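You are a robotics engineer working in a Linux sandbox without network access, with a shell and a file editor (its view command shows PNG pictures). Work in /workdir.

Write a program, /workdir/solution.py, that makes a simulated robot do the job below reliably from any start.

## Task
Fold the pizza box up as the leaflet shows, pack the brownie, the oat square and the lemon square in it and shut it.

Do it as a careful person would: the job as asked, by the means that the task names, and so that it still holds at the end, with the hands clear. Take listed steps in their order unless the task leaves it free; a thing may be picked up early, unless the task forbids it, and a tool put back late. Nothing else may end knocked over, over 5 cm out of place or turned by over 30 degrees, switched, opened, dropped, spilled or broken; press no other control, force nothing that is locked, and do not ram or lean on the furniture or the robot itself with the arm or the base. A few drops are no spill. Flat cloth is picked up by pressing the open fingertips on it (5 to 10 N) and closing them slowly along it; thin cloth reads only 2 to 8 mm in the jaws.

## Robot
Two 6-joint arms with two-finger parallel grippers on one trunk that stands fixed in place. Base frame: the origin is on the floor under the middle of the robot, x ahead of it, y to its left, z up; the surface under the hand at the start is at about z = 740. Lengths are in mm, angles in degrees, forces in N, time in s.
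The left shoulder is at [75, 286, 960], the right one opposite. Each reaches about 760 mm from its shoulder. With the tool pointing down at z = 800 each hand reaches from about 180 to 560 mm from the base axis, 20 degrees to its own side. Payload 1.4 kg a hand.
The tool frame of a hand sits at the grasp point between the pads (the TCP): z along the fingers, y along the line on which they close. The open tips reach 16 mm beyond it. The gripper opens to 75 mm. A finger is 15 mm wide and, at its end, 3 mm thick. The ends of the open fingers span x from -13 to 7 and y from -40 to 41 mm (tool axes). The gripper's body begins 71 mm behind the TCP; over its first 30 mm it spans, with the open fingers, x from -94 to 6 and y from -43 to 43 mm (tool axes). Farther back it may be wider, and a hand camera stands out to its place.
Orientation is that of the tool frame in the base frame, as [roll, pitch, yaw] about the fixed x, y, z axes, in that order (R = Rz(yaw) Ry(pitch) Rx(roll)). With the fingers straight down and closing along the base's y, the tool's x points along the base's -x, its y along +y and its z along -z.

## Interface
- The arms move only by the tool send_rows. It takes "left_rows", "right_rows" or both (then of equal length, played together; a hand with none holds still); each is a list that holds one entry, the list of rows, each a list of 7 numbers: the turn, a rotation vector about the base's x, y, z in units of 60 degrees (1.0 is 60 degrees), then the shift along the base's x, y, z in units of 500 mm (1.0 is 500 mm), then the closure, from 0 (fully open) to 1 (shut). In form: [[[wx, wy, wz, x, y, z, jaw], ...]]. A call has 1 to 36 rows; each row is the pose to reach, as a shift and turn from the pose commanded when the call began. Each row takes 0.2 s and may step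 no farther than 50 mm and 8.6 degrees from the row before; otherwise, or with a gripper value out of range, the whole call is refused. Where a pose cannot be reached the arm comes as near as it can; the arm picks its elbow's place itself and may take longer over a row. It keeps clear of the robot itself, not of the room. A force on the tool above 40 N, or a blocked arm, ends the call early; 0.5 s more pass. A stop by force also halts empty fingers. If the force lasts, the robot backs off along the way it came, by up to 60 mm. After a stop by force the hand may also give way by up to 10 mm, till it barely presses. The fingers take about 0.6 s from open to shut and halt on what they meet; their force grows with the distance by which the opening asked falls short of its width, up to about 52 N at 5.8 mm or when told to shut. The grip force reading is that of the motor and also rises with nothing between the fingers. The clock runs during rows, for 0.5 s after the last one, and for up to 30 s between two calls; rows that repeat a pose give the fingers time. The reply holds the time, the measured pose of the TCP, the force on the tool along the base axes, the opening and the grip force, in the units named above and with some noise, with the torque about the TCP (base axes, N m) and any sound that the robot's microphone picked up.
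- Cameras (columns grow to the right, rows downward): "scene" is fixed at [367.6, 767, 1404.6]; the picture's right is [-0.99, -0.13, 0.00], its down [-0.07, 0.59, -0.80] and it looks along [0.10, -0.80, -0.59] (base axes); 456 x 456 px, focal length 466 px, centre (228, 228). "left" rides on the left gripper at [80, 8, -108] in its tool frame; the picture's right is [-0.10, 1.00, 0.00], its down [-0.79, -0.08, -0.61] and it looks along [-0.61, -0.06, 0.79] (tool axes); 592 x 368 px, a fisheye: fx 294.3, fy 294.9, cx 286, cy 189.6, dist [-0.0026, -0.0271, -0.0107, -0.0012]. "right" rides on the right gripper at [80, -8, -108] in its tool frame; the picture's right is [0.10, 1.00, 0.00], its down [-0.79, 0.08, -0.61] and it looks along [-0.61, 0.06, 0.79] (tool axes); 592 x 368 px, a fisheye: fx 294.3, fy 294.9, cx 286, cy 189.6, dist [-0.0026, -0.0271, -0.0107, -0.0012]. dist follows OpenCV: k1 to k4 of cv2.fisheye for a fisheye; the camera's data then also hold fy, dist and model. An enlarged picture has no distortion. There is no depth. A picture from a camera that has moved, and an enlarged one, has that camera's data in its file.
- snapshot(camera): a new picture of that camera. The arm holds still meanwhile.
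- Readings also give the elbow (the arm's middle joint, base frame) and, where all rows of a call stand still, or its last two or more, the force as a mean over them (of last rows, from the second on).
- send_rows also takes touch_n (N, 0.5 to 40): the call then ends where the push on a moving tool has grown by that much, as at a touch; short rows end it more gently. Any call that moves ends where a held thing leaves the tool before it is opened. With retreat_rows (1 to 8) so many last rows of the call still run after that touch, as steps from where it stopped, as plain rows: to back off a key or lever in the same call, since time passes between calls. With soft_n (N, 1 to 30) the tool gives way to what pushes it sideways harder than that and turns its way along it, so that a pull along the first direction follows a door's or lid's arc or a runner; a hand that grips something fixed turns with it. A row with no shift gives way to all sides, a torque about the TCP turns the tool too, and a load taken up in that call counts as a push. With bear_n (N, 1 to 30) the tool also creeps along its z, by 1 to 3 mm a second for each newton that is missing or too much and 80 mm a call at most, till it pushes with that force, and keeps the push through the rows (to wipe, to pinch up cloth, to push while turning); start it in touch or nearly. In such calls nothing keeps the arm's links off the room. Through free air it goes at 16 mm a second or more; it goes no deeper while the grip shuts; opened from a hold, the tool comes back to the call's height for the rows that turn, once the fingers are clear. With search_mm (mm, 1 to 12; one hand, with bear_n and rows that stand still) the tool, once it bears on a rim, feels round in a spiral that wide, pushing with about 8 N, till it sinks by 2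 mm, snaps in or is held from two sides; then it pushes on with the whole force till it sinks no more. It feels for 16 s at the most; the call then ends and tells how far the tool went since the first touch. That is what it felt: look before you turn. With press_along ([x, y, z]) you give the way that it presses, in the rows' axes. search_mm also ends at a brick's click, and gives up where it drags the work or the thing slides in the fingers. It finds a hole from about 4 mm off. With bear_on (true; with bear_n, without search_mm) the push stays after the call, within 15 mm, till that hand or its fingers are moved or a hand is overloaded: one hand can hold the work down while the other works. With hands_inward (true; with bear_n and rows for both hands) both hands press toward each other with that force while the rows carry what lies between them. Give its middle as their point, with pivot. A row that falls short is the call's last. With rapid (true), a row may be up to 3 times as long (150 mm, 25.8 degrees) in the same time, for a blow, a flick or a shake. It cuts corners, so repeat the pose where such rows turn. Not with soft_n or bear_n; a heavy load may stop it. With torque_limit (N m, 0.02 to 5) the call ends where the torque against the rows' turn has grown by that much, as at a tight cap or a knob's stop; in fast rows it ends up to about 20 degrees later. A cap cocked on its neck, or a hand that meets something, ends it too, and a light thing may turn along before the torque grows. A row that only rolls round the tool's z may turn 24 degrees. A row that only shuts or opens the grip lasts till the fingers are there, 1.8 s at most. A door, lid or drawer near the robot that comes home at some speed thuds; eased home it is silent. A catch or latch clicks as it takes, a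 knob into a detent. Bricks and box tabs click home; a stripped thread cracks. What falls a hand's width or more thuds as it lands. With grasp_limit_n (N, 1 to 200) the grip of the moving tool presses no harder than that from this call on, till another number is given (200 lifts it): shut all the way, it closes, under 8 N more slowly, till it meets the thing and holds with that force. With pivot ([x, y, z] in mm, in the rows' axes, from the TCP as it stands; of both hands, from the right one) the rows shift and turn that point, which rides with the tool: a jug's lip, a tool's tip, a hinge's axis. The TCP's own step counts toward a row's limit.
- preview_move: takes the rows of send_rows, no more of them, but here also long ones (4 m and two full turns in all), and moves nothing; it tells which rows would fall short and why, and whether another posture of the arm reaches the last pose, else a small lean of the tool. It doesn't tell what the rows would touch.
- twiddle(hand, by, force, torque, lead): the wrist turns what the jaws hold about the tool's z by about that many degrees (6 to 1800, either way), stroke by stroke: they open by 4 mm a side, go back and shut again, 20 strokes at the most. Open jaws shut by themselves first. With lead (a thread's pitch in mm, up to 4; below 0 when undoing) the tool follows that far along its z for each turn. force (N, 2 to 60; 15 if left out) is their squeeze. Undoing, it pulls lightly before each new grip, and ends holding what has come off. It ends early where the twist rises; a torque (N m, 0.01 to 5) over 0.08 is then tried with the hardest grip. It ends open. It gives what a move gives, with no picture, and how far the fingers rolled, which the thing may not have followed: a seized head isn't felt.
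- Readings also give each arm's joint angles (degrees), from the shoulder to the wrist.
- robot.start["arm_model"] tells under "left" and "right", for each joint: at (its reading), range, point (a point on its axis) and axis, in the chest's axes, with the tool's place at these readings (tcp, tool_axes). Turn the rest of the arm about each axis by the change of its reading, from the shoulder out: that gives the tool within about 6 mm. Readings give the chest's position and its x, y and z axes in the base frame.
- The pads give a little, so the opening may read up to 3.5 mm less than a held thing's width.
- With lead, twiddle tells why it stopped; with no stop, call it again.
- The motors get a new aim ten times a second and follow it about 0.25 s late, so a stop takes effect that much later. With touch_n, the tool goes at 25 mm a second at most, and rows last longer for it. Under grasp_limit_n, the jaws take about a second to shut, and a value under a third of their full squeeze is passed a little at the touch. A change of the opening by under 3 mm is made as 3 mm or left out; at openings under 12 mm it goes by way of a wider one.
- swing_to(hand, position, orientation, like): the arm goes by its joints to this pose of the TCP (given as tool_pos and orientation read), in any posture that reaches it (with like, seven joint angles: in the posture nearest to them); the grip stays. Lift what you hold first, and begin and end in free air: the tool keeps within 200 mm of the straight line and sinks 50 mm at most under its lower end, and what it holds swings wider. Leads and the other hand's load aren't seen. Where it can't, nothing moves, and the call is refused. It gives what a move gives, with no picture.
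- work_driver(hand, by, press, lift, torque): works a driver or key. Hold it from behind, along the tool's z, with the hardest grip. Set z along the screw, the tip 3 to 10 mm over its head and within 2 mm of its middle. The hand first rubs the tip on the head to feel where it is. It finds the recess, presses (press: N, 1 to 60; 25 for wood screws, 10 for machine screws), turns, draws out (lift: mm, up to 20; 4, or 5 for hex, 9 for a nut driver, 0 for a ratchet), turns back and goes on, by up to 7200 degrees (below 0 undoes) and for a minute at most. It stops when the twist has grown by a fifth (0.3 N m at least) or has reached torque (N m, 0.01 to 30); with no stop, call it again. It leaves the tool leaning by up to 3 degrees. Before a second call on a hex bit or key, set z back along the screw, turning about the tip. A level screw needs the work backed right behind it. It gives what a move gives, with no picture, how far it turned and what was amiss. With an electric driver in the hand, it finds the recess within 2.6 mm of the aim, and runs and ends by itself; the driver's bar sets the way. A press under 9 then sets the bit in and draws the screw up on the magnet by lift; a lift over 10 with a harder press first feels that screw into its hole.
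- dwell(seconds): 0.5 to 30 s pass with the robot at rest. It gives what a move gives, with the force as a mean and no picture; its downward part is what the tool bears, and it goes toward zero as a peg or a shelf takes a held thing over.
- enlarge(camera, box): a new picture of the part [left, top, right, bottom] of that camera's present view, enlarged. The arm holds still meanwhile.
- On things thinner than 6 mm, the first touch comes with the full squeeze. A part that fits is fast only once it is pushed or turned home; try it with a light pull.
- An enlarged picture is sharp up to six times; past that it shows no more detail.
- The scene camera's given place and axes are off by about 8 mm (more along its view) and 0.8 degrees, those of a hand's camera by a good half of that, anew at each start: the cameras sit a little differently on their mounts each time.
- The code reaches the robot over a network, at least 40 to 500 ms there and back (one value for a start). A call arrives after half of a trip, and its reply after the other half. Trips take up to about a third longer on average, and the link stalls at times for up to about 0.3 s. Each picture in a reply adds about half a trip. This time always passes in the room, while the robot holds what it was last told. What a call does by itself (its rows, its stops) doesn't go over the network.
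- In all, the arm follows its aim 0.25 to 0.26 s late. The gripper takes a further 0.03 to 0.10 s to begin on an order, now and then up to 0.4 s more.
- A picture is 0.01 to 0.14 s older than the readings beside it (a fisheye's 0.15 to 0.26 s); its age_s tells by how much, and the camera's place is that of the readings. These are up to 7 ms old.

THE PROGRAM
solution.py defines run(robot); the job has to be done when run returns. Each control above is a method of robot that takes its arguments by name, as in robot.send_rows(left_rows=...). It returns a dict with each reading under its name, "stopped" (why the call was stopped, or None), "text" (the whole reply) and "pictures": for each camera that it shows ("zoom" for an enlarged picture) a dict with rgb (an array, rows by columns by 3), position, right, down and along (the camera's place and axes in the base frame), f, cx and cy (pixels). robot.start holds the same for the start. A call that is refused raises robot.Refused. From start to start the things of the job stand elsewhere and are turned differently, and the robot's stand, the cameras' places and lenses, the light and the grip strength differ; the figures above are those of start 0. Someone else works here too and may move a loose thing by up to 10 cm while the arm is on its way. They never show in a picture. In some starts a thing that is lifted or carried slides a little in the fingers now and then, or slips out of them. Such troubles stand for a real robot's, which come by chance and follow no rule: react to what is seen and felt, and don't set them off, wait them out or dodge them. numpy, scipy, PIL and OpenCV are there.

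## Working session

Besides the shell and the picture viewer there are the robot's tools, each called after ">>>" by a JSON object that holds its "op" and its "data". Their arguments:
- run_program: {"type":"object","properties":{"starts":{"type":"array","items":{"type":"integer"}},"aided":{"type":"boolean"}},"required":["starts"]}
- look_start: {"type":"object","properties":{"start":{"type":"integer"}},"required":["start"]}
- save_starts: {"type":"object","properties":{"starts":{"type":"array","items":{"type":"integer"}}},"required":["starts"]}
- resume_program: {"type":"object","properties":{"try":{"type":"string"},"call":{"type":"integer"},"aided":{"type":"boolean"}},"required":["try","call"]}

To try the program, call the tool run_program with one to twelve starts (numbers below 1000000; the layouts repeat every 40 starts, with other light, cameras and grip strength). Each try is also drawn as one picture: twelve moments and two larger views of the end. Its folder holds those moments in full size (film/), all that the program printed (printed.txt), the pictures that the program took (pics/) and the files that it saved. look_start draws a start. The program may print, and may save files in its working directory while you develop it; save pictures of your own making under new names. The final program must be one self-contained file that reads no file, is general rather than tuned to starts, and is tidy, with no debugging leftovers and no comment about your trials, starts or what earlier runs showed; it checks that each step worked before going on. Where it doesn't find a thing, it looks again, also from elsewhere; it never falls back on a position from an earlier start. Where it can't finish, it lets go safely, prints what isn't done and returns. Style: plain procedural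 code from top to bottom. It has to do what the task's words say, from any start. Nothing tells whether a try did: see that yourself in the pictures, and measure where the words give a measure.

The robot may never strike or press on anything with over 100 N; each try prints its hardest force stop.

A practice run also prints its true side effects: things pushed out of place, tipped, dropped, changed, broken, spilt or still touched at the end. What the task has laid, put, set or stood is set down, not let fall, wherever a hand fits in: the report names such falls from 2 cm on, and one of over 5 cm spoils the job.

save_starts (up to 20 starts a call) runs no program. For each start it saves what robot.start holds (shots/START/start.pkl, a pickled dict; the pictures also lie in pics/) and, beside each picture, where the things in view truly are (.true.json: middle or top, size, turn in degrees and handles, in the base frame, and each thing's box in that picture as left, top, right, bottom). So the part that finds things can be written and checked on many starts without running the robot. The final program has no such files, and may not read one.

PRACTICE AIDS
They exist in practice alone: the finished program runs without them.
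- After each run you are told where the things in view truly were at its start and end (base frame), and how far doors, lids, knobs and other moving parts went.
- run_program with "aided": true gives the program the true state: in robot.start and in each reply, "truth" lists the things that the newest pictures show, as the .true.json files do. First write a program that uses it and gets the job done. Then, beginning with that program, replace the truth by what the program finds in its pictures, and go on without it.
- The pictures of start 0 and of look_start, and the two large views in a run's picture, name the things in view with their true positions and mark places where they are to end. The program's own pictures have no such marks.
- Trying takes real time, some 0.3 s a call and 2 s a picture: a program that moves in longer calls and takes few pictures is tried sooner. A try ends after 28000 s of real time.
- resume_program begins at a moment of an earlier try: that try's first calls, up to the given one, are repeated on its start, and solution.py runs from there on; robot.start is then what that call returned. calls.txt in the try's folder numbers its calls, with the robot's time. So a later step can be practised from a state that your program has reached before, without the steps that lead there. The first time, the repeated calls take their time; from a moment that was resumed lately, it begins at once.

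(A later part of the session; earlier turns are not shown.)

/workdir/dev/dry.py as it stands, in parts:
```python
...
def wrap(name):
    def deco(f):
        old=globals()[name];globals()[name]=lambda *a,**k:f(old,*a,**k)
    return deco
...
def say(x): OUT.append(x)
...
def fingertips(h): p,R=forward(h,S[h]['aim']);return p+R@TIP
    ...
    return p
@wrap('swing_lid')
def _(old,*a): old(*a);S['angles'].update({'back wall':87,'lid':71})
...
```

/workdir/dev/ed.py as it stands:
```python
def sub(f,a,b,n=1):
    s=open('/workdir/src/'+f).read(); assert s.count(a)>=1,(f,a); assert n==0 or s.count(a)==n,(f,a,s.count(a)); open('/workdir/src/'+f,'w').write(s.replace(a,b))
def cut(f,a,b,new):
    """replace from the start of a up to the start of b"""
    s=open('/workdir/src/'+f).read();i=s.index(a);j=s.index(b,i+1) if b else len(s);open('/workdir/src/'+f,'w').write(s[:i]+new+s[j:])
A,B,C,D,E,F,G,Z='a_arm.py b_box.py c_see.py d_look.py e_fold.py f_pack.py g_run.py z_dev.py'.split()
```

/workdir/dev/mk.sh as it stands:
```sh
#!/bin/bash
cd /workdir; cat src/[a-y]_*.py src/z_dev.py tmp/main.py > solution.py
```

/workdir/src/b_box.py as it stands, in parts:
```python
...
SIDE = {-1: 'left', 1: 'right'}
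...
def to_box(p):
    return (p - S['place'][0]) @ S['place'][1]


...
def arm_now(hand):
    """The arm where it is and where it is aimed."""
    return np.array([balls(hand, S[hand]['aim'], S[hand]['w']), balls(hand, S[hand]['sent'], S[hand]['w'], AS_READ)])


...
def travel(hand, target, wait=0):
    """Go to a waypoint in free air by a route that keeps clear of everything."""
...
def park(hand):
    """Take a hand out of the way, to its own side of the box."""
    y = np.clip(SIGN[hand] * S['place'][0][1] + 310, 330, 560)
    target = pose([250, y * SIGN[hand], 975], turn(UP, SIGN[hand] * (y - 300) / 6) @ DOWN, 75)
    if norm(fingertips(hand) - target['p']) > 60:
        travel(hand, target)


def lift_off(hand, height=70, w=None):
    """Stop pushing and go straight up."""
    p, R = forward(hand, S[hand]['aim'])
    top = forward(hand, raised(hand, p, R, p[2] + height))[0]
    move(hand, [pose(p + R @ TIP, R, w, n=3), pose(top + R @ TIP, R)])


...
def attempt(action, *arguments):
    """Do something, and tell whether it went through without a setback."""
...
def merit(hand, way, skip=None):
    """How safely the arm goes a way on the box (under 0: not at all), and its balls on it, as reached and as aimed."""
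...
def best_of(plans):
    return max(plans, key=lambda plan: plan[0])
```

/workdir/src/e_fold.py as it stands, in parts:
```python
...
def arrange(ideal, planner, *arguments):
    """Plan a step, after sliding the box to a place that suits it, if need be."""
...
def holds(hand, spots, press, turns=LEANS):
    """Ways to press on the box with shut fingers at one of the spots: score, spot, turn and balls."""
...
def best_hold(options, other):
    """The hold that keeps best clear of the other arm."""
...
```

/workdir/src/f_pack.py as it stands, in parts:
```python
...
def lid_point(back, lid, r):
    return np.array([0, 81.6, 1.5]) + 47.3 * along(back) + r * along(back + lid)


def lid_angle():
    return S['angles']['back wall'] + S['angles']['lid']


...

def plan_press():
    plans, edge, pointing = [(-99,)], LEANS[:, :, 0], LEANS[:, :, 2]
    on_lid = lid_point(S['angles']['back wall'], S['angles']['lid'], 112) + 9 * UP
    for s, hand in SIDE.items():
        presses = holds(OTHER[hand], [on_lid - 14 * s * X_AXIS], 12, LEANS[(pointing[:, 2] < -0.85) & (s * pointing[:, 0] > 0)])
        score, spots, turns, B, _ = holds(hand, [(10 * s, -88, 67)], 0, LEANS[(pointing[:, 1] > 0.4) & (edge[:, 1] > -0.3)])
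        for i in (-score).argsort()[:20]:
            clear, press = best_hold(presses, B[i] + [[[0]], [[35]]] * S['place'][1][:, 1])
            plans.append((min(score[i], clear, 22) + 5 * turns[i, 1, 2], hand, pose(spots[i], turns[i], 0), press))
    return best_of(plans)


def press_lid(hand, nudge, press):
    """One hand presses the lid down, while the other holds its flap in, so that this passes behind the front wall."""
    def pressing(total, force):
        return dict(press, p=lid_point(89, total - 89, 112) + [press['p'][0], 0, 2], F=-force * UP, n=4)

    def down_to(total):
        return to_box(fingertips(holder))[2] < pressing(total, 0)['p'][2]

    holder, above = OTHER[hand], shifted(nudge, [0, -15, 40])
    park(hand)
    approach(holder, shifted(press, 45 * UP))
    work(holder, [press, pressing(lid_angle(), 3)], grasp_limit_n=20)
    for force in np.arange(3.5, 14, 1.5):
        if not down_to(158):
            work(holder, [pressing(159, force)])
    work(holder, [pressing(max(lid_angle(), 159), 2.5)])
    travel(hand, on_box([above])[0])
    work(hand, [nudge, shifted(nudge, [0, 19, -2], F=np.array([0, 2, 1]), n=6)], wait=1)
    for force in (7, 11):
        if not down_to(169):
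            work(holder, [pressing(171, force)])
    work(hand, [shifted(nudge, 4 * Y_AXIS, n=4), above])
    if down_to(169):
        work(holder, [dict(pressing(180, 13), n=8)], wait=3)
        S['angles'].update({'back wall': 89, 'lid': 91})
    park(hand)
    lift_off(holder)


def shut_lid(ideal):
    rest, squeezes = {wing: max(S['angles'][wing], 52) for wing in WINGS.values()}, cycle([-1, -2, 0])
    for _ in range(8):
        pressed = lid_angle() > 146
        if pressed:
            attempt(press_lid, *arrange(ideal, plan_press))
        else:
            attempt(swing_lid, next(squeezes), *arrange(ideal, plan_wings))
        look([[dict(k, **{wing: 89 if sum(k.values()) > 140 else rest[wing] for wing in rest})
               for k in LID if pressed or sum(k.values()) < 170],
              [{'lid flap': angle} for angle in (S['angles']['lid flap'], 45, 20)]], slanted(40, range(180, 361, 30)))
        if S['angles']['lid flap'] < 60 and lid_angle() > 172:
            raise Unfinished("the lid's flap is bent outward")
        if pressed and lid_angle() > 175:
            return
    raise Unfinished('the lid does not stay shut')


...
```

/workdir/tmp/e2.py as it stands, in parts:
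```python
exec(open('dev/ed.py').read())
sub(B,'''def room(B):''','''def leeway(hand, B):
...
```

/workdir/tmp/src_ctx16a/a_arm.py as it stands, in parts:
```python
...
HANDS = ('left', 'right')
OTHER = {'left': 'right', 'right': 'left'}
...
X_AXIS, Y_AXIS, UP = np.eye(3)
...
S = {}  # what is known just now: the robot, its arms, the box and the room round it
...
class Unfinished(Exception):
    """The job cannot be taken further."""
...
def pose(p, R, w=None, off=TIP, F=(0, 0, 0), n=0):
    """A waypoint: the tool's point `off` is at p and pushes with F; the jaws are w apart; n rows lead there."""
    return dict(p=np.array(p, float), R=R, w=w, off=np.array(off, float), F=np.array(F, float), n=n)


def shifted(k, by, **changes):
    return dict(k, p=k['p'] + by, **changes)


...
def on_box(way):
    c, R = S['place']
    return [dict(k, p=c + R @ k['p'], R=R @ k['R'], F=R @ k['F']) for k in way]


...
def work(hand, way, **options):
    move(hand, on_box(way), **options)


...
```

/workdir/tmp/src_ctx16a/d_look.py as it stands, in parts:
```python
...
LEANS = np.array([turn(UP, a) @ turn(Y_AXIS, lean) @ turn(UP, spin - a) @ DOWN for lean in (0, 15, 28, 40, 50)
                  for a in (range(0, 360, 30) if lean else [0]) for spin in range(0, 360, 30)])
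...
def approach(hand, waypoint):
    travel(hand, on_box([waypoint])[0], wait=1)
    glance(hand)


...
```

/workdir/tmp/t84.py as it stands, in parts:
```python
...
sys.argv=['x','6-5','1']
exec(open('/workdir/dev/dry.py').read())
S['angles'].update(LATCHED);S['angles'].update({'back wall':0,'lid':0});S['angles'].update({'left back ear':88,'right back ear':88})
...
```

```bash
cd /workdir; cat > tmp/e3.py <<'E'
exec(open('dev/ed.py').read())
cut(F,"def plan_press():","def shut_lid(ideal):",'''def plan_press():
    """How one hand presses on the lid, and how the other gets at the lid's flap, if it can."""
    plans, edge, pointing = [], LEANS[:, :, 0], LEANS[:, :, 2]
    on_lid = lid_point(S['angles']['back wall'], S['angles']['lid'], 112) + 9 * UP
    for s, hand in SIDE.items():
        presses = holds(OTHER[hand], [on_lid - 14 * s * X_AXIS], 12, LEANS[(pointing[:, 2] < -0.85) & (s * pointing[:, 0] > 0)])
        clear, press = best_hold(presses, arm_now(hand) + 999 * UP)
        plans.append((clear / 99, hand, [], press))
        score, spots, turns, _, _ = holds(hand, [(10 * s, -88, 67)], 0, LEANS[(pointing[:, 1] > 0.4) & (edge[:, 1] > -0.3)])
        for i in (-score).argsort()[:30]:
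            at = pose(spots[i], turns[i], 0)
            nudge = [shifted(at, [0, -12, 32]), at, shifted(at, [0, 19, -2], F=np.array([0, 2, 1]), n=6), shifted(at, 4 * Y_AXIS, n=4)]
            ease, B = merit(hand, nudge)
            if ease > 0:
                clear, press = best_hold(presses, np.array([B, B + 20 * UP]))
                plans.append((min(score[i], ease, clear, 22) * (1 + turns[i, 1, 2] / 4), hand, nudge, press))
    score, *plan = best_of(plans)
    if score < 0:
        raise Unfinished('the arms do not reach the lid')
    return plan


def press_lid(hand, nudge, press):
    """One hand presses the lid down, while the other holds its flap in, so that this passes behind the front wall."""
    def pressing(total, force):
        return dict(press, p=lid_point(89, total - 89, 112) + [press['p'][0], 0, 2], F=-force * UP, n=4)

    def down_to(total):
        return to_box(fingertips(holder))[2] < pressing(total, 0)['p'][2]

    holder = OTHER[hand]
    park(hand)
    approach(holder, shifted(press, 45 * UP))
    work(holder, [press, pressing(lid_angle(), 3)], grasp_limit_n=20)
    for force in np.arange(3.5, 14, 1.5):
        if not down_to(158):
            work(holder, [pressing(159, force)])
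    if nudge:
        work(holder, [pressing(max(lid_angle(), 159), 2.5)])
        travel(hand, on_box(nudge)[0])
        work(hand, nudge[1:3], wait=1)
    for force in (7, 11):
        if not down_to(169):
            work(holder, [pressing(171, force)])
    if nudge:
        work(hand, [nudge[3], nudge[0]])
    if down_to(169):
        work(holder, [dict(pressing(180, 13), n=8)], wait=3)
        S['angles'].update({'back wall': 89, 'lid': 91})
    park(hand)
    lift_off(holder)


''')
sub(F,"attempt(press_lid, *arrange(ideal, plan_press))","attempt(press_lid, *plan_press())")
E
python3 tmp/e3.py; cat >> tmp/drypatch.txt <<'E'
E
python3 - <<'E'
s=open('/workdir/dev/dry.py').read()
s=s.replace("@wrap('swing_lid')","@wrap('press_lid')\ndef _(old,h,n,p): say('' if n else '?nonudge');old(h,n,p)\n@wrap('swing_lid')")
open('/workdir/dev/dry.py','w').write(s)
E
(timeout 570 python3 dev/dry.py 7-7 $(seq 0 2 39) 2>&1 | cut -c1-300 > tmp/o1 & timeout 570 python3 dev/dry.py 7-7 $(seq 1 2 39) 2>&1 | cut -c1-300 > tmp/o2; wait); cat tmp/o1 tmp/o2 | grep -E "\?|UNF|!|Err" ; cat tmp/o1 tmp/o2 | wc -l
```

```text
[0] 409,74,-52 e275 |7 drag>425,104,-90 wings:b16/n10  !Setback: no clear way for the left arm@<lambda>:10,_:58,press_lid:1795  !Setback: no clear way for the left arm@<lambda>:10,_:58,press_lid:1795  !Setback: no clear way for the left arm@<lambda>:10,_:58,press_lid:1795  !Setback: no clear way for
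[6] 326,218,-101 e125 |7 ?nonudge t81 cpu1
[8] 405,111,-84 e225 |7  !Setback: no clear way for the left arm@<lambda>:10,_:58,press_lid:1795  !Setback: no clear way for the left arm@<lambda>:10,_:58,press_lid:1795  !Setback: no clear way for the left arm@<lambda>:10,_:58,press_lid:1795  !Setback: no clear way for the left arm@<lambda>:10,_:58
[26] 379,68,-85 e275 |7 drag>425,98,-90 wings:b16/n17  ?park.travel:l room34 apart3 t109 cpu6
[28] 328,209,-110 e125 |7 ?nonudge t83 cpu1
[36] 371,230,-98 e175 |7 ?nonudge t82 cpu1
[1] 383,165,-89 e225 |7  !Setback: no clear way for the left arm@<lambda>:10,_:58,press_lid:1795  !Setback: no clear way for the left arm@<lambda>:10,_:58,press_lid:1795  !Setback: no clear way for the left arm@<lambda>:10,_:58,press_lid:1795  !Setback: no clear way for the left arm@<lambda>:10,_:58
[7] 330,112,-57 e175 |7 drag>365,112,-90  !Setback: no clear way for the left arm@<lambda>:10,_:58,press_lid:1795  !Setback: no clear way for the left arm@<lambda>:10,_:58,press_lid:1795  !Setback: no clear way for the left arm@<lambda>:10,_:58,press_lid:1795  !Setback: no clear way for the left arm
[11] 385,216,-100 e175 |7 ?nonudge t82 cpu2
[13] 309,126,-96 e125 |7 drag>365,96,-90 wings:b20/n10  ?press_lid.travel:l room14 apart-4 ?park.travel:l room1 apart1 t108 cpu5
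[19] 318,107,-108 e125 |7 drag>365,107,-90  !Setback: no clear way for the left arm@<lambda>:10,_:58,press_lid:1795  !Setback: no clear way for the left arm@<lambda>:10,_:58,press_lid:1795  !Setback: no clear way for the left arm@<lambda>:10,_:58,press_lid:1795  !Setback: no clear way for the left a
[23] 390,170,-94 e225 |7  !Setback: no clear way for the left arm@<lambda>:10,_:58,press_lid:1795  !Setback: no clear way for the left arm@<lambda>:10,_:58,press_lid:1795  !Setback: no clear way for the left arm@<lambda>:10,_:58,press_lid:1795  !Setback: no clear way for the left arm@<lambda>:10,_:5
[25] 349,78,-112 e175 |7 ?nonudge t82 cpu2
[29] 326,95,-100 e275 |7 drag>425,125,-90 wings:b16/n8  ?park.travel:l room37 apart-2 t109 cpu5
[31] 345,261,-98 e175 |7 ?nonudge t82 cpu1
[33] 437,148,-97 e225 |7  ?park.travel:l room-1 apart4 t99 cpu3
40
```

```bash
cd /workdir; cat > tmp/e4.py <<'E'
exec(open('dev/ed.py').read())
sub(F,"""    park(hand)
    approach(holder, shifted(press, 45 * UP))
""","""    for each in HANDS:
        park(each)
    if nudge:
        travel(hand, on_box(nudge)[0])
    approach(holder, shifted(press, 45 * UP))
""")
sub(F,"""        travel(hand, on_box(nudge)[0])
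        work(hand, nudge[1:3], wait=1)
""","""        work(hand, nudge[1:3], wait=1)
""")
sub(F,"""    park(hand)
    lift_off(holder)


def shut_lid""","""    lift_off(holder, 60)
    park(holder)


def shut_lid""")
sub(F,"np.array([B, B + 20 * UP]))","np.vstack([B, B + 20 * UP, B[:1] - 45 * UP]))")
E
python3 tmp/e4.py
(timeout 570 python3 dev/dry.py 7-7 $(seq 0 2 39) 2>&1 | cut -c1-250 > tmp/o1 & timeout 570 python3 dev/dry.py 7-7 $(seq 1 2 39) 2>&1 | cut -c1-250 > tmp/o2; wait); cat tmp/o1 tmp/o2 | grep -E "\?|UNF|!|Err" ; cat tmp/o1 tmp/o2 | wc -l
```

```text
[6] 326,218,-101 e125 |7 ?nonudge t87 cpu1
[28] 328,209,-110 e125 |7 ?nonudge t88 cpu1
[36] 371,230,-98 e175 |7 ?nonudge t86 cpu2
[11] 385,216,-100 e175 |7 ?nonudge t87 cpu2
[25] 349,78,-112 e175 |7 ?nonudge t88 cpu2
[31] 345,261,-98 e175 |7 ?nonudge t87 cpu2
40
```

```bash
cd /workdir; bash dev/mk.sh; python3 -m pyflakes solution.py 2>&1 | head -5; python3 -c "import ast;ast.parse(open('solution.py').read())"; rm -rf tmp/src_ctx17a; cp -r src tmp/src_ctx17a; timeout 200 python3 dev/dry.py 1-7 8 2>&1 | cut -c1-400
```

```text
python3.13: No module named pyflakes
[8] 405,111,-84 e225 |1 |2 drag>415,156,-99 ear(-1, -1):l19/n6 drag>415,130,-87 ear(1, -1):r18/n13 drag>385,115,-87 ear(1, 1):r14/n17 |3 drag>400,130,-90 |4 drag>242,185,-90 |5 drag>365,150,-90 |6 |7 drag>375,150,-90  t1181 cpu57
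```

>>> {"op": "run_program", "data": {"starts": [93,97,99,62,70,83,80,88,60,73,79,65], "aided": true}}

```text
start 93: the program ran to its end; ended at 1390 s after 577 calls; force stops 0; side effects: none; picture: runs/074_start93/film.png
truly, at the start (base frame, mm): pizza box middle [309.0, 126.0, 741.0], turned -96.0 degrees; brownie middle [392.0, -90.0, 761.0], turned 91.0 degrees; pizza box inside top [310.0, 126.0, 743.0], turned -96.0 degrees; oat square middle [302.0, -86.0, 761.0], turned 81.0 degrees; lemon square middle [212.0, -82.0, 761.0], turned 90.0 degrees; serving board middle [302.0, -86.0, 746.0], turned 87.0 degrees; pizza box left side middle [319.0, 226.0, 741.0], turned to -0.0 degrees (shut 90.0, open 0.0); pizza box right back ear middle [403.0, 16.0, 741.0], turned to 0.0 degrees (shut 90.0, open 0.0); pizza box front wall middle [204.0, 137.0, 741.0], turned to -0.0 degrees (shut 90.0, open 0.0); pizza box right side middle [299.0, 27.0, 741.0], turned to -0.0 degrees (shut 90.0, open 0.0); pizza box back wall middle [413.0, 116.0, 741.0], turned to -0.0 degrees (shut 90.0, open 0.0); pizza box wall top middle [177.0, 139.0, 741.0], turned to -0.0 degrees (shut 90.0, open 0.0); pizza box left front ear middle [212.0, 236.0, 741.0], turned to -0.0 degrees (shut 90.0, open 0.0); pizza box left back ear middle [423.0, 215.0, 741.0], turned to 0.0 degrees (shut 90.0, open 0.0); pizza box right front ear middle [192.0, 37.0, 741.0], turned to -0.0 degrees (shut 90.0, open 0.0); pizza box inner wall middle [151.0, 142.0, 741.0], turned to 0.0 degrees (shut 90.0, open 0.0)
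truly, at the end (base frame, mm): pizza box inside top [372.0, 151.0, 743.0], turned -91.0 degrees; carbon cartridge middle [289.0, 445.0, 790.0], turned -90.0 degrees; mineral cartridge middle [374.0, 445.0, 790.0], turned -90.0 degrees; blue tray middle [314.0, -438.0, 755.0], turned -90.0 degrees; sediment cartridge middle [459.0, 445.0, 790.0], turned -90.0 degrees; seal ring middle [249.0, 685.0, 762.0], turned -90.0 degrees; seal board middle [249.0, 685.0, 750.0], turned -90.0 degrees; gooseneck spout middle [551.0, 445.0, 841.0], turned -90.0 degrees; serving board middle [302.0, -86.0, 746.0], turned 87.0 degrees; pizza box left side middle [371.0, 228.0, 765.0], turned to 89.5 degrees (shut 90.0, open 0.0); filter base middle [410.0, 685.0, 774.0], turned -90.0 degrees; pizza box wall top middle [291.0, 152.0, 789.0], turned to 85.9 degrees (shut 90.0, open 0.0); pizza box front wall middle [288.0, 153.0, 765.0], turned to 89.4 degrees (shut 90.0, open 0.0); pizza box lid flap middle [304.0, 152.0, 762.0], turned to 103.2 degrees (shut 90.0, open 0.0); pizza box lid middle [374.0, 151.0, 785.0], turned to 92.4 degrees (shut 90.0, open 0.0); spout stand middle [569.0, 445.0, 758.0], turned -90.0 degrees
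truly, parts that move: pizza box left side turns from 90 (shut) to 0 (open) degrees: -0 at the start, -0 to 141.5 on the way, 89.5 at the end; pizza box right back ear turns from 90 (shut) to 0 (open) degrees: 0 at the start, -16 to 158.3 on the way, 90 at the end; pizza box front wall turns from 90 (shut) to 0 (open) degrees: -0 at the start, -0 to 91.3 on the way, 89.4 at the end; pizza box right side turns from 90 (shut) to 0 (open) degrees: -0 at the start, -0 to 143.4 on the way, 89.5 at the end; pizza box back wall turns from 90 (shut) to 0 (open) degrees: -0 at the start, -1.7 to 89.5 on the way, 89.5 at the end; pizza box wall top turns from 90 (shut) to 0 (open) degrees: -0 at the start, -0.1 to 92.2 on the way, 85.9 at the end; pizza box left front ear turns from 90 (shut) to 0 (open) degrees: -0 at the start, -11.2 to 165 on the way, 89.6 at the end; pizza box left back ear turns from 90 (shut) to 0 (open) degrees: 0 at the start, -11.5 to 161.5 on the way, 90 at the end

start 97: the program ran to its end; ended at 1271 s after 528 calls; force stops 0; side effects: none; picture: runs/074_start97/film.png
truly, at the start (base frame, mm): pizza box middle [313.0, 240.0, 741.0], turned -108.0 degrees; brownie middle [542.0, -64.0, 761.0], turned 157.0 degrees; pizza box inside top [315.0, 239.0, 743.0], turned -108.0 degrees; oat square middle [501.0, -144.0, 761.0], turned 147.0 degrees; lemon square middle [460.0, -224.0, 761.0], turned 156.0 degrees; pizza box back wall middle [414.0, 208.0, 741.0], turned to -0.0 degrees (shut 90.0, open 0.0); pizza box right side middle [283.0, 145.0, 741.0], turned to -0.0 degrees (shut 90.0, open 0.0); pizza box right back ear middle [382.0, 113.0, 741.0], turned to 0.0 degrees (shut 90.0, open 0.0); pizza box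 left side middle [344.0, 335.0, 741.0], turned to -0.0 degrees (shut 90.0, open 0.0); pizza box left back ear middle [444.0, 303.0, 741.0], turned to 0.0 degrees (shut 90.0, open 0.0); pizza box front wall middle [213.0, 272.0, 741.0], turned to -0.0 degrees (shut 90.0, open 0.0); pizza box lid middle [509.0, 177.0, 741.0], turned to 0.0 degrees (shut 90.0, open 0.0); pizza box right front ear middle [181.0, 178.0, 741.0], turned to -0.0 degrees (shut 90.0, open 0.0); pizza box right lid wing middle [484.0, 90.0, 741.0], turned to 0.0 degrees (shut 90.0, open 0.0); pizza box wall top middle [188.0, 280.0, 741.0], turned to -0.0 degrees (shut 90.0, open 0.0); pizza box left lid wing middle [539.0, 262.0, 741.0], turned to 0.0 degrees (shut 90.0, open 0.0)
truly, at the end (base frame, mm): pizza box inside top [357.0, 157.0, 743.0], turned -84.0 degrees; carbon cartridge middle [289.0, 445.0, 790.0], turned -90.0 degrees; mineral cartridge middle [374.0, 445.0, 790.0], turned -90.0 degrees; seal ring middle [249.0, 593.0, 762.0], turned -90.0 degrees; blue tray middle [314.0, -438.0, 755.0], turned -90.0 degrees; sediment cartridge middle [459.0, 445.0, 790.0], turned -90.0 degrees; seal ring middle [249.0, 685.0, 762.0], turned -90.0 degrees; seal board middle [249.0, 685.0, 750.0], turned -90.0 degrees; pizza box left side middle [347.0, 233.0, 765.0], turned to 89.6 degrees (shut 90.0, open 0.0); gooseneck spout middle [551.0, 445.0, 841.0], turned -90.0 degrees; filter base middle [410.0, 685.0, 774.0], turned -90.0 degrees; pizza box wall top middle [277.0, 149.0, 789.0], turned to 79.0 degrees (shut 90.0, open 0.0); pizza box lid middle [360.0, 157.0, 785.0], turned to 92.4 degrees (shut 90.0, open 0.0); pizza box inner wall middle [281.0, 149.0, 767.0], turned to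 99.9 degrees (shut 90.0, open 0.0); pizza box front wall middle [274.0, 148.0, 765.0], turned to 89.5 degrees (shut 90.0, open 0.0); pizza box lid flap middle [289.0, 150.0, 762.0], turned to 103.2 degrees (shut 90.0, open 0.0)
truly, parts that move: pizza box back wall turns from 90 (shut) to 0 (open) degrees: -0 at the start, -1.7 to 90.6 on the way, 90.5 at the end; pizza box right side turns from 90 (shut) to 0 (open) degrees: -0 at the start, -0 to 152.5 on the way, 89.6 at the end; pizza box right back ear turns from 90 (shut) to 0 (open) degrees: 0 at the start, -42.2 to 162.7 on the way, 90.1 at the end; pizza box left side turns from 90 (shut) to 0 (open) degrees: -0 at the start, -0 to 146.5 on the way, 89.6 at the end; pizza box left back ear turns from 90 (shut) to 0 (open) degrees: 0 at the start, -24.2 to 161.6 on the way, 91.7 at the end; pizza box front wall turns from 90 (shut) to 0 (open) degrees: -0 at the start, -0.5 to 90.6 on the way, 89.5 at the end; pizza box lid turns from 90 (shut) to 0 (open) degrees: 0 at the start, -0.5 to 92.4 on the way, 92.4 at the end; pizza box right front ear turns from 90 (shut) to 0 (open) degrees: -0 at the start, -41.7 to 165.1 on the way, 89.6 at the end

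start 99: the program ran to its end; ended at 1649 s after 632 calls; force stops 0; side effects: wf mineral tipped; wf mineral was pushed out of place; picture: runs/074_start99/film.png
truly, at the start (base frame, mm): pizza box middle [318.0, 107.0, 741.0], turned -108.0 degrees; brownie middle [317.0, -175.0, 761.0], turned -81.0 degrees; pizza box inside top [319.0, 106.0, 743.0], turned -108.0 degrees; oat square middle [407.0, -168.0, 761.0], turned -91.0 degrees; lemon square middle [497.0, -161.0, 761.0], turned -82.0 degrees; pizza box front wall middle [218.0, 139.0, 741.0], turned to -0.0 degrees (shut 90.0, open 0.0); pizza box right front ear middle [185.0, 45.0, 741.0], turned to -0.0 degrees (shut 90.0, open 0.0); pizza box wall top middle [192.0, 148.0, 741.0], turned to -0.0 degrees (shut 90.0, open 0.0); pizza box right side middle [287.0, 11.0, 741.0], turned to -0.0 degrees (shut 90.0, open 0.0); pizza box inner wall middle [167.0, 156.0, 741.0], turned to 0.0 degrees (shut 90.0, open 0.0); serving board middle [407.0, -168.0, 746.0], turned -85.0 degrees; pizza box left front ear middle [247.0, 235.0, 741.0], turned to -0.0 degrees (shut 90.0, open 0.0); pizza box left side middle [349.0, 202.0, 741.0], turned to -0.0 degrees (shut 90.0, open 0.0); pizza box back wall middle [418.0, 74.0, 741.0], turned to -0.0 degrees (shut 90.0, open 0.0); pizza box right back ear middle [386.0, -21.0, 741.0], turned to 0.0 degrees (shut 90.0, open 0.0); carbon cartridge middle [289.0, 345.0, 790.0], turned -90.0 degrees
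truly, at the end (base frame, mm): pizza box middle [383.0, 127.0, 741.0], turned -99.0 degrees; oat square middle [348.0, 125.0, 752.0], turned -98.0 degrees; carbon cartridge middle [289.0, 345.0, 790.0], turned -90.0 degrees; mineral cartridge middle [357.0, 338.0, 759.0], turned -54.0 degrees; sediment cartridge middle [459.0, 345.0, 790.0], turned -90.0 degrees; filter base middle [410.0, 585.0, 774.0], turned -90.0 degrees; blue tray middle [314.0, -538.0, 755.0], turned -90.0 degrees; serving board middle [408.0, -167.0, 746.0], turned -85.0 degrees; pizza box left lid wing middle [397.0, 198.0, 775.0], turned to 87.7 degrees (shut 90.0, open 0.0); pizza box left side middle [396.0, 202.0, 765.0], turned to 89.8 degrees (shut 90.0, open 0.0); pizza box wall top middle [306.0, 139.0, 789.0], turned to 79.7 degrees (shut 90.0, open 0.0); gooseneck spout middle [555.0, 325.0, 841.0], turned -62.0 degrees; pizza box lid flap middle [317.0, 138.0, 779.0], turned to 103.3 degrees (shut 90.0, open 0.0); pizza box front wall middle [302.0, 140.0, 765.0], turned to 89.5 degrees (shut 90.0, open 0.0); pizza box inner wall middle [309.0, 139.0, 767.0], turned to 99.3 degrees (shut 90.0, open 0.0); pizza box lid middle [389.0, 126.0, 793.0], turned to 87.4 degrees (shut 90.0, open 0.0)
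truly, parts that move: pizza box front wall turns from 90 (shut) to 0 (open) degrees: -0 at the start, -0.1 to 90.7 on the way, 89.5 at the end; pizza box right front ear turns from 90 (shut) to 0 (open) degrees: -0 at the start, -20.1 to 166.9 on the way, 89.6 at the end; pizza box wall top turns from 90 (shut) to 0 (open) degrees: -0 at the start, -0.1 to 91.6 on the way, 79.7 at the end; pizza box right side turns from 90 (shut) to 0 (open) degrees: -0 at the start, -0 to 144.9 on the way, 89 at the end; pizza box inner wall turns from 90 (shut) to 0 (open) degrees: 0 at the start, 0 to 105.9 on the way, 99.3 at the end; pizza box left front ear turns from 90 (shut) to 0 (open) degrees: -0 at the start, -29 to 165.4 on the way, 89.6 at the end; pizza box left side turns from 90 (shut) to 0 (open) degrees: -0 at the start, -0 to 149 on the way, 89.8 at the end; pizza box back wall turns from 90 (shut) to 0 (open) degrees: -0 at the start, -1.7 to 84.1 on the way, 84.1 at the end

start 62: the program ran to its end; ended at 1350 s after 548 calls; force stops 0; side effects: none; picture: runs/074_start62/film.png
truly, at the start (base frame, mm): pizza box middle [295.0, 7.0, 741.0], turned -78.0 degrees; brownie middle [380.0, -223.0, 761.0], turned 171.0 degrees; pizza box inside top [297.0, 8.0, 743.0], turned -78.0 degrees; oat square middle [360.0, -310.0, 761.0], turned 161.0 degrees; lemon square middle [341.0, -398.0, 761.0], turned 170.0 degrees; serving board middle [360.0, -310.0, 746.0], turned 167.0 degrees; pizza box right side middle [316.0, -91.0, 741.0], turned to -0.0 degrees (shut 90.0, open 0.0); pizza box right front ear middle [210.0, -112.0, 741.0], turned to -0.0 degrees (shut 90.0, open 0.0); pizza box front wall middle [192.0, -14.0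, 741.0], turned to -0.0 degrees (shut 90.0, open 0.0); pizza box wall top middle [166.0, -19.0, 741.0], turned to -0.0 degrees (shut 90.0, open 0.0); pizza box inner wall middle [140.0, -25.0, 741.0], turned to -0.0 degrees (shut 90.0, open 0.0); pizza box right back ear middle [418.0, -69.0, 741.0], turned to 0.0 degrees (shut 90.0, open 0.0); pizza box back wall middle [399.0, 29.0, 741.0], turned to -0.0 degrees (shut 90.0, open 0.0); pizza box left side middle [275.0, 105.0, 741.0], turned to 0.0 degrees (shut 90.0, open 0.0); pizza box left front ear middle [170.0, 84.0, 741.0], turned to -0.0 degrees (shut 90.0, open 0.0); pizza box left back ear middle [378.0, 126.0, 741.0], turned to 0.0 degrees (shut 90.0, open 0.0)
truly, at the end (base frame, mm): pizza box inside top [370.0, 73.0, 743.0], turned -89.0 degrees; carbon cartridge middle [339.0, 295.0, 790.0], turned -90.0 degrees; seal ring middle [299.0, 443.0, 762.0], turned -90.0 degrees; serving board middle [361.0, -311.0, 746.0], turned 167.0 degrees; seal ring middle [299.0, 535.0, 762.0], turned -90.0 degrees; mineral cartridge middle [424.0, 295.0, 790.0], turned -90.0 degrees; seal board middle [299.0, 535.0, 750.0], turned -90.0 degrees; sediment cartridge middle [509.0, 295.0, 790.0], turned -90.0 degrees; filter base middle [460.0, 535.0, 774.0], turned -90.0 degrees; pizza box left side middle [367.0, 150.0, 765.0], turned to 89.5 degrees (shut 90.0, open 0.0); pizza box left lid wing middle [370.0, 146.0, 766.0], turned to 87.7 degrees (shut 90.0, open 0.0); pizza box wall top middle [290.0, 72.0, 789.0], turned to 80.9 degrees (shut 90.0, open 0.0); blue tray middle [364.0, -588.0, 755.0], turned -90.0 degrees; pizza box inner wall middle [294.0, 72.0, 766.0], turned to 98.2 degrees (shut 90.0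, open 0.0); pizza box front wall middle [287.0, 72.0, 765.0], turned to 89.5 degrees (shut 90.0, open 0.0); pizza box lid middle [373.0, 73.0, 785.0], turned to 92.4 degrees (shut 90.0, open 0.0)
truly, parts that move: pizza box right side turns from 90 (shut) to 0 (open) degrees: -0 at the start, -0 to 149.8 on the way, 89.5 at the end; pizza box right front ear turns from 90 (shut) to 0 (open) degrees: -0 at the start, -31.7 to 164.8 on the way, 89.6 at the end; pizza box front wall turns from 90 (shut) to 0 (open) degrees: -0 at the start, -0.1 to 90.8 on the way, 89.5 at the end; pizza box wall top turns from 90 (shut) to 0 (open) degrees: -0 at the start, -0.1 to 92.6 on the way, 80.9 at the end; pizza box inner wall turns from 90 (shut) to 0 (open) degrees: -0 at the start, -0 to 111.1 on the way, 98.2 at the end; pizza box right back ear turns from 90 (shut) to 0 (open) degrees: 0 at the start, -32.2 to 165.1 on the way, 89.5 at the end; pizza box back wall turns from 90 (shut) to 0 (open) degrees: -0 at the start, -1.6 to 90.5 on the way, 90.5 at the end; pizza box left side turns from 90 (shut) to 0 (open) degrees: 0 at the start, 0 to 142.4 on the way, 89.5 at the end

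start 70: the program ran to its end; ended at 1300 s after 538 calls; force stops 0; side effects: none; picture: runs/074_start70/film.png
truly, at the start (base frame, mm): pizza box middle [335.0, 48.0, 741.0], turned -83.0 degrees; brownie middle [357.0, -258.0, 761.0], turned -50.0 degrees; pizza box inside top [336.0, 48.0, 743.0], turned -83.0 degrees; oat square middle [430.0, -205.0, 761.0], turned -60.0 degrees; lemon square middle [503.0, -152.0, 761.0], turned -51.0 degrees; pizza box front wall middle [230.0, 35.0, 741.0], turned to -0.0 degrees (shut 90.0, open 0.0); pizza box wall top middle [204.0, 31.0, 741.0], turned to -0.0 degrees (shut 90.0, open 0.0); serving board middle [430.0, -205.0, 746.0], turned -54.0 degrees; pizza box right front ear middle [241.0, -65.0, 741.0], turned to -0.0 degrees (shut 90.0, open 0.0); pizza box inner wall middle [177.0, 28.0, 741.0], turned to 0.0 degrees (shut 90.0, open 0.0); pizza box right side middle [347.0, -51.0, 741.0], turned to -0.0 degrees (shut 90.0, open 0.0); pizza box left front ear middle [216.0, 134.0, 741.0], turned to -0.0 degrees (shut 90.0, open 0.0); pizza box left side middle [322.0, 147.0, 741.0], turned to -0.0 degrees (shut 90.0, open 0.0); pizza box back wall middle [439.0, 61.0, 741.0], turned to -0.0 degrees (shut 90.0, open 0.0); pizza box right back ear middle [451.0, -38.0, 741.0], turned to 0.0 degrees (shut 90.0, open 0.0); pizza box left back ear middle [426.0, 160.0, 741.0], turned to 0.0 degrees (shut 90.0, open 0.0)
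truly, at the end (base frame, mm): pizza box middle [364.0, 123.0, 741.0], turned -87.0 degrees; pizza box inside top [366.0, 123.0, 743.0], turned -87.0 degrees; carbon cartridge middle [289.0, 345.0, 790.0], turned -90.0 degrees; seal ring middle [249.0, 493.0, 762.0], turned -90.0 degrees; mineral cartridge middle [374.0, 345.0, 790.0], turned -90.0 degrees; seal ring middle [249.0, 585.0, 762.0], turned -90.0 degrees; seal board middle [249.0, 585.0, 750.0], turned -90.0 degrees; sediment cartridge middle [459.0, 345.0, 790.0], turned -90.0 degrees; filter base middle [410.0, 585.0, 774.0], turned -90.0 degrees; blue tray middle [314.0, -538.0, 755.0], turned -90.0 degrees; serving board middle [430.0, -205.0, 746.0], turned -54.0 degrees; seal ring middle [249.0, 677.0, 762.0], turned -90.0 degrees; pizza box left side middle [360.0, 199.0, 765.0], turned to 89.5 degrees (shut 90.0, open 0.0); gooseneck spout middle [551.0, 345.0, 841.0], turned -90.0 degrees; pizza box wall top middle [286.0, 118.0, 789.0], turned to 85.5 degrees (shut 90.0, open 0.0); pizza box front wall middle [282.0, 118.0, 765.0], turned to 89.4 degrees (shut 90.0, open 0.0)
truly, parts that move: pizza box front wall turns from 90 (shut) to 0 (open) degrees: -0 at the start, -0.2 to 90.8 on the way, 89.4 at the end; pizza box wall top turns from 90 (shut) to 0 (open) degrees: -0 at the start, -0.1 to 92.5 on the way, 85.5 at the end; pizza box right front ear turns from 90 (shut) to 0 (open) degrees: -0 at the start, -18.9 to 163.8 on the way, 89.6 at the end; pizza box inner wall turns from 90 (shut) to 0 (open) degrees: 0 at the start, -0.1 to 104.9 on the way, 93.6 at the end; pizza box right side turns from 90 (shut) to 0 (open) degrees: -0 at the start, -0 to 144 on the way, 89.5 at the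 end; pizza box left front ear turns from 90 (shut) to 0 (open) degrees: -0 at the start, -34.8 to 165.6 on the way, 89.6 at the end; pizza box left side turns from 90 (shut) to 0 (open) degrees: -0 at the start, -0 to 150.6 on the way, 89.5 at the end; pizza box back wall turns from 90 (shut) to 0 (open) degrees: -0 at the start, -1.7 to 90.5 on the way, 90.5 at the end

start 83: the program ran to its end; ended at 1525 s after 555 calls; force stops 0; side effects: none; picture: runs/074_start83/film.png
truly, at the start (base frame, mm): pizza box middle [342.0, 179.0, 741.0], turned -86.0 degrees; brownie middle [588.0, -155.0, 761.0], turned 32.0 degrees; pizza box inside top [344.0, 179.0, 743.0], turned -86.0 degrees; oat square middle [547.0, -75.0, 761.0], turned 22.0 degrees; lemon square middle [505.0, 5.0, 761.0], turned 31.0 degrees; pizza box left side middle [335.0, 279.0, 741.0], turned to -0.0 degrees (shut 90.0, open 0.0); pizza box front wall middle [237.0, 172.0, 741.0], turned to -0.0 degrees (shut 90.0, open 0.0); pizza box left front ear middle [228.0, 271.0, 741.0], turned to -0.0 degrees (shut 90.0, open 0.0); pizza box back wall middle [447.0, 186.0, 741.0], turned to -0.0 degrees (shut 90.0, open 0.0); pizza box left back ear middle [439.0, 286.0, 741.0], turned to 0.0 degrees (shut 90.0, open 0.0); pizza box wall top middle [210.0, 170.0, 741.0], turned to -0.0 degrees (shut 90.0, open 0.0); pizza box right side middle [349.0, 79.0, 741.0], turned to -0.0 degrees (shut 90.0, open 0.0); pizza box inner wall middle [184.0, 168.0, 741.0], turned to -0.0 degrees (shut 90.0, open 0.0); pizza box right front ear middle [242.0, 72.0, 741.0], turned to -0.0 degrees (shut 90.0, open 0.0); pizza box right back ear middle [453.0, 86.0, 741.0], turned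 to 0.0 degrees (shut 90.0, open 0.0); blue tray middle [364.0, -388.0, 755.0], turned -90.0 degrees
truly, at the end (base frame, mm): pizza box middle [364.0, 209.0, 741.0], turned -94.0 degrees; brownie middle [391.0, 171.0, 752.0], turned 87.0 degrees; pizza box inside top [366.0, 209.0, 743.0], turned -94.0 degrees; oat square middle [394.0, 243.0, 752.0], turned -3.0 degrees; lemon square middle [332.0, 210.0, 752.0], turned -2.0 degrees; pizza box wall top middle [286.0, 214.0, 789.0], turned to 80.1 degrees (shut 90.0, open 0.0); pizza box lid flap middle [526.0, 198.0, 913.0], turned to 103.2 degrees (shut 90.0, open 0.0); pizza box right front ear middle [283.0, 167.0, 765.0], turned to 89.6 degrees (shut 90.0, open 0.0); pizza box inner wall middle [290.0, 214.0, 766.0], turned to 98.9 degrees (shut 90.0, open 0.0); pizza box right lid wing middle [495.0, 120.0, 849.0], turned to 63.5 degrees (shut 90.0, open 0.0); pizza box front wall middle [283.0, 215.0, 765.0], turned to 89.5 degrees (shut 90.0, open 0.0); pizza box right side middle [359.0, 133.0, 765.0], turned to 89.5 degrees (shut 90.0, open 0.0); blue tray middle [364.0, -388.0, 755.0], turned -90.0 degrees; pizza box lid middle [514.0, 199.0, 839.0], turned to 30.8 degrees (shut 90.0, open 0.0); pizza box left lid wing middle [507.0, 282.0, 848.0], turned to 54.8 degrees (shut 90.0, open 0.0); pizza box left side middle [370.0, 286.0, 765.0], turned to 89.7 degrees (shut 90.0, open 0.0)
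truly, parts that move: pizza box left side turns from 90 (shut) to 0 (open) degrees: -0 at the start, -0 to 151.1 on the way, 89.7 at the end; pizza box front wall turns from 90 (shut) to 0 (open) degrees: -0 at the start, -6.7 to 90.7 on the way, 89.5 at the end; pizza box left front ear turns from 90 (shut) to 0 (open) degrees: -0 at the start, -36.4 to 163.3 on the way, 89.6 at the end; pizza box back wall turns from 90 (shut) to 0 (open) degrees: -0 at the start, -1.7 to 81.9 on the way, 35.8 at the end; pizza box left back ear turns from 90 (shut) to 0 (open) degrees: 0 at the start, -36.9 to 164.9 on the way, 87.5 at the end; pizza box wall top turns from 90 (shut) to 0 (open) degrees: -0 at the start, -0.1 to 91.5 on the way, 80.1 at the end; pizza box right side turns from 90 (shut) to 0 (open) degrees: -0 at the start, -0 to 153 on the way, 89.5 at the end; pizza box inner wall turns from 90 (shut) to 0 (open) degrees: -0 at the start, -0 to 111.4 on the way, 98.9 at the end

start 80: the program ran to its end; ended at 957 s after 369 calls; force stops 0; side effects: none; picture: runs/074_start80/film.png
truly, at the start (base frame, mm): pizza box middle [409.0, 74.0, 741.0], turned -52.0 degrees; brownie middle [450.0, -248.0, 761.0], turned -69.0 degrees; pizza box inside top [411.0, 75.0, 743.0], turned -52.0 degrees; oat square middle [536.0, -222.0, 761.0], turned -79.0 degrees; lemon square middle [622.0, -195.0, 761.0], turned -70.0 degrees; pizza box left side middle [348.0, 153.0, 741.0], turned to -0.0 degrees (shut 90.0, open 0.0); pizza box left front ear middle [263.0, 87.0, 741.0], turned to -0.0 degrees (shut 90.0, open 0.0); pizza box front wall middle [326.0, 9.0, 741.0], turned to -0.0 degrees (shut 90.0, open 0.0); pizza box wall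 top middle [305.0, -7.0, 741.0], turned to -0.0 degrees (shut 90.0, open 0.0); pizza box inner wall middle [284.0, -24.0, 741.0], turned to -0.0 degrees (shut 90.0, open 0.0); pizza box left back ear middle [430.0, 217.0, 741.0], turned to 0.0 degrees (shut 90.0, open 0.0); pizza box back wall middle [492.0, 139.0, 741.0], turned to -0.0 degrees (shut 90.0, open 0.0); pizza box right side middle [471.0, -5.0, 741.0], turned to -0.0 degrees (shut 90.0, open 0.0); pizza box right front ear middle [386.0, -71.0, 741.0], turned to -0.0 degrees (shut 90.0, open 0.0); carbon cartridge middle [439.0, 345.0, 790.0], turned -90.0 degrees; pizza box right back ear middle [553.0, 59.0, 741.0], turned to 0.0 degrees (shut 90.0, open 0.0)
truly, at the end (base frame, mm): pizza box middle [236.0, 171.0, 741.0], turned -91.0 degrees; brownie middle [450.0, -248.0, 761.0], turned -69.0 degrees; pizza box inside top [237.0, 171.0, 743.0], turned -91.0 degrees; oat square middle [536.0, -222.0, 761.0], turned -79.0 degrees; lemon square middle [622.0, -195.0, 761.0], turned -70.0 degrees; pizza box wall top middle [157.0, 173.0, 788.0], turned to 86.4 degrees (shut 90.0, open 0.0); pizza box right side middle [234.0, 94.0, 765.0], turned to 89.0 degrees (shut 90.0, open 0.0); pizza box inner wall middle [161.0, 172.0, 765.0], turned to 92.7 degrees (shut 90.0, open 0.0); pizza box left side middle [238.0, 247.0, 765.0], turned to 89.8 degrees (shut 90.0, open 0.0); pizza box right back ear middle [316.0, 118.0, 766.0], turned to 82.9 degrees (shut 90.0, open 0.0); pizza box left back ear middle [318.0, 219.0, 765.0], turned to 83.3 degrees (shut 90.0, open 0.0); pizza box back wall middle [341.0, 168.0, 742.0], turned to -0.7 degrees (shut 90.0, open 0.0); pizza box lid middle [441.0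, 166.0, 742.0], turned to 0.3 degrees (shut 90.0, open 0.0); pizza box right lid wing middle [442.0, 82.0, 755.0], turned to 48.0 degrees (shut 90.0, open 0.0); pizza box left lid wing middle [446.0, 248.0, 756.0], turned to 55.7 degrees (shut 90.0, open 0.0); carbon cartridge middle [439.0, 345.0, 790.0], turned -90.0 degrees
truly, parts that move: pizza box left side turns from 90 (shut) to 0 (open) degrees: -0 at the start, -0 to 144.9 on the way, 89.8 at the end; pizza box left front ear turns from 90 (shut) to 0 (open) degrees: -0 at the start, -18.7 to 164.7 on the way, 89.6 at the end; pizza box front wall turns from 90 (shut) to 0 (open) degrees: -0 at the start, -0.1 to 91.1 on the way, 89.4 at the end; pizza box wall top turns from 90 (shut) to 0 (open) degrees: -0 at the start, -0.1 to 86.7 on the way, 86.4 at the end; pizza box inner wall turns from 90 (shut) to 0 (open) degrees: -0 at the start, -0 to 107.3 on the way, 92.7 at the end; pizza box left back ear turns from 90 (shut) to 0 (open) degrees: 0 at the start, -19 to 161.9 on the way, 83.3 at the end; pizza box back wall turns from 90 (shut) to 0 (open) degrees: -0 at the start, -1.7 to 0.3 on the way, -0.7 at the end; pizza box right side turns from 90 (shut) to 0 (open) degrees: -0 at the start, -0 to 147.8 on the way, 89 at the end

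start 88: the program ran to its end; ended at 1447 s after 570 calls; force stops 0; side effects: none; picture: runs/074_start88/film.png
truly, at the start (base frame, mm): pizza box middle [405.0, 111.0, 741.0], turned -84.0 degrees; brownie middle [446.0, -175.0, 761.0], turned -52.0 degrees; pizza box inside top [407.0, 111.0, 743.0], turned -84.0 degrees; oat square middle [521.0, -125.0, 761.0], turned -62.0 degrees; lemon square middle [596.0, -75.0, 761.0], turned -53.0 degrees; pizza box front wall middle [300.0, 99.0, 741.0], turned to -0.0 degrees (shut 90.0, open 0.0); pizza box wall top middle [274.0, 97.0, 741.0], turned to -0.0 degrees (shut 90.0, open 0.0); pizza box inner wall middle [247.0, 94.0, 741.0], turned to -0.0 degrees (shut 90.0, open 0.0); pizza box right front ear middle [309.0, 0.0, 741.0], turned to -0.0 degrees (shut 90.0, open 0.0); pizza box left front ear middle [288.0, 199.0, 741.0], turned to -0.0 degrees (shut 90.0, open 0.0); pizza box right side middle [416.0, 11.0, 741.0], turned to -0.0 degrees (shut 90.0, open 0.0); pizza box left side middle [394.0, 210.0, 741.0], turned to -0.0 degrees (shut 90.0, open 0.0); pizza box back wall middle [510.0, 122.0, 741.0], turned to -0.0 degrees (shut 90.0, open 0.0); pizza box right back ear middle [520.0, 23.0, 741.0], turned to 0.0 degrees (shut 90.0, open 0.0); pizza box left back ear middle [498.0, 222.0, 741.0], turned to 0.0 degrees (shut 90.0, open 0.0); serving board middle [521.0, -125.0, 746.0], turned -56.0 degrees
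truly, at the end (base frame, mm): pizza box inside top [358.0, 149.0, 743.0], turned -88.0 degrees; carbon cartridge middle [389.0, 395.0, 790.0], turned -90.0 degrees; seal ring middle [349.0, 543.0, 762.0], turned -90.0 degrees; seal ring middle [349.0, 635.0, 762.0], turned -90.0 degrees; mineral cartridge middle [474.0, 395.0, 790.0], turned -90.0 degrees; seal board middle [349.0, 635.0, 750.0], turned -90.0 degrees; blue tray middle [414.0, -488.0, 755.0], turned -90.0 degrees; pizza box left side middle [354.0, 226.0, 765.0], turned to 89.6 degrees (shut 90.0, open 0.0); sediment cartridge middle [559.0, 395.0, 790.0], turned -90.0 degrees; pizza box wall top middle [278.0, 147.0, 789.0], turned to 86.5 degrees (shut 90.0, open 0.0); filter base middle [510.0, 635.0, 774.0], turned -90.0 degrees; pizza box front wall middle [274.0, 147.0, 765.0], turned to 89.4 degrees (shut 90.0, open 0.0); pizza box lid middle [361.0, 149.0, 785.0], turned to 92.4 degrees (shut 90.0, open 0.0); pizza box lid flap middle [290.0, 147.0, 762.0], turned to 103.2 degrees (shut 90.0, open 0.0); serving board middle [521.0, -125.0, 746.0], turned -56.0 degrees; pizza box back wall middle [438.0, 151.0, 765.0], turned to 90.5 degrees (shut 90.0, open 0.0)
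truly, parts that move: pizza box front wall turns from 90 (shut) to 0 (open) degrees: -0 at the start, -0.1 to 91 on the way, 89.4 at the end; pizza box wall top turns from 90 (shut) to 0 (open) degrees: -0 at the start, -0.2 to 90.8 on the way, 86.5 at the end; pizza box inner wall turns from 90 (shut) to 0 (open) degrees: -0 at the start, -0.1 to 108 on the way, 92.6 at the end; pizza box right front ear turns from 90 (shut) to 0 (open) degrees: -0 at the start, -7.8 to 163.9 on the way, 89.6 at the end; pizza box left front ear turns from 90 (shut) to 0 (open) degrees: -0 at the start, -13.6 to 163.9 on the way, 89.6 at the end; pizza box right side turns from 90 (shut) to 0 (open) degrees: -0 at the start, -0 to 137.8 on the way, 89.5 at the end; pizza box left side turns from 90 (shut) to 0 (open) degrees: -0 at the start, -0 to 140.7 on the way, 89.6 at the end; pizza box back wall turns from 90 (shut) to 0 (open) degrees: -0 at the start, -1.6 to 90.5 on the way, 90.5 at the end

start 60: the program ran to its end; ended at 1473 s after 580 calls; force stops 0; side effects: none; picture: runs/074_start60/film.png
truly, at the start (base frame, mm): pizza box middle [339.0, 153.0, 741.0], turned -100.0 degrees; brownie middle [657.0, -79.0, 761.0], turned 143.0 degrees; pizza box inside top [340.0, 152.0, 743.0], turned -100.0 degrees; oat square middle [599.0, -147.0, 761.0], turned 133.0 degrees; lemon square middle [540.0, -216.0, 761.0], turned 142.0 degrees; pizza box right side middle [321.0, 54.0, 741.0], turned to 0.0 degrees (shut 90.0, open 0.0); pizza box right front ear middle [215.0, 74.0, 741.0], turned to -0.0 degrees (shut 90.0, open 0.0); pizza box front wall middle [235.0, 172.0, 741.0], turned to -0.0 degrees (shut 90.0, open 0.0); pizza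 box right back ear middle [424.0, 35.0, 741.0], turned to 0.0 degrees (shut 90.0, open 0.0); pizza box wall top middle [209.0, 177.0, 741.0], turned to -0.0 degrees (shut 90.0, open 0.0); pizza box back wall middle [442.0, 134.0, 741.0], turned to -0.0 degrees (shut 90.0, open 0.0); pizza box left side middle [357.0, 251.0, 741.0], turned to -0.0 degrees (shut 90.0, open 0.0); pizza box inner wall middle [183.0, 182.0, 741.0], turned to -0.0 degrees (shut 90.0, open 0.0); pizza box left front ear middle [251.0, 271.0, 741.0], turned to -0.0 degrees (shut 90.0, open 0.0); pizza box left back ear middle [460.0, 232.0, 741.0], turned to 0.0 degrees (shut 90.0, open 0.0); blue tray middle [414.0, -488.0, 755.0], turned -90.0 degrees
truly, at the end (base frame, mm): pizza box inside top [401.0, 93.0, 743.0], turned -93.0 degrees; pizza box wall top middle [321.0, 98.0, 789.0], turned to 79.3 degrees (shut 90.0, open 0.0); pizza box front wall middle [317.0, 98.0, 765.0], turned to 89.5 degrees (shut 90.0, open 0.0); pizza box inner wall middle [325.0, 98.0, 767.0], turned to 99.7 degrees (shut 90.0, open 0.0); pizza box lid middle [404.0, 93.0, 785.0], turned to 92.3 degrees (shut 90.0, open 0.0); pizza box left lid wing middle [406.0, 166.0, 767.0], turned to 87.8 degrees (shut 90.0, open 0.0); pizza box left side middle [404.0, 170.0, 765.0], turned to 90.0 degrees (shut 90.0, open 0.0); pizza box right side middle [395.0, 17.0, 765.0], turned to 89.9 degrees (shut 90.0, open 0.0); pizza box back wall middle [480.0, 89.0, 765.0], turned to 90.3 degrees (shut 90.0, open 0.0); carbon cartridge middle [389.0, 395.0, 790.0], turned -90.0 degrees; blue tray middle [414.0, -488.0, 755.0], turned -90.0 degrees; mineral cartridge middle [474.0, 395.0, 790.0], turned -90.0 degrees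; sediment cartridge middle [559.0, 395.0, 790.0], turned -90.0 degrees; sponge rack middle [314.0, -700.0, 769.0], turned -87.0 degrees; seal ring middle [349.0, 543.0, 762.0], turned -90.0 degrees
truly, parts that move: pizza box right side turns from 90 (shut) to 0 (open) degrees: 0 at the start, 0 to 148.8 on the way, 89.9 at the end; pizza box right front ear turns from 90 (shut) to 0 (open) degrees: -0 at the start, -28.7 to 165 on the way, 89.6 at the end; pizza box front wall turns from 90 (shut) to 0 (open) degrees: -0 at the start, -3.8 to 90.8 on the way, 89.5 at the end; pizza box right back ear turns from 90 (shut) to 0 (open) degrees: 0 at the start, -29.3 to 163 on the way, 89.8 at the end; pizza box wall top turns from 90 (shut) to 0 (open) degrees: -0 at the start, -0.1 to 90.8 on the way, 79.3 at the end; pizza box back wall turns from 90 (shut) to 0 (open) degrees: -0 at the start, -1.7 to 90.3 on the way, 90.3 at the end; pizza box left side turns from 90 (shut) to 0 (open) degrees: -0 at the start, -0 to 146.6 on the way, 90 at the end; pizza box inner wall turns from 90 (shut) to 0 (open) degrees: -0 at the start, -0 to 110.5 on the way, 99.7 at the end

start 73: the program ran to its end; ended at 1183 s after 485 calls; force stops 0; side effects: none; picture: runs/074_start73/film.png
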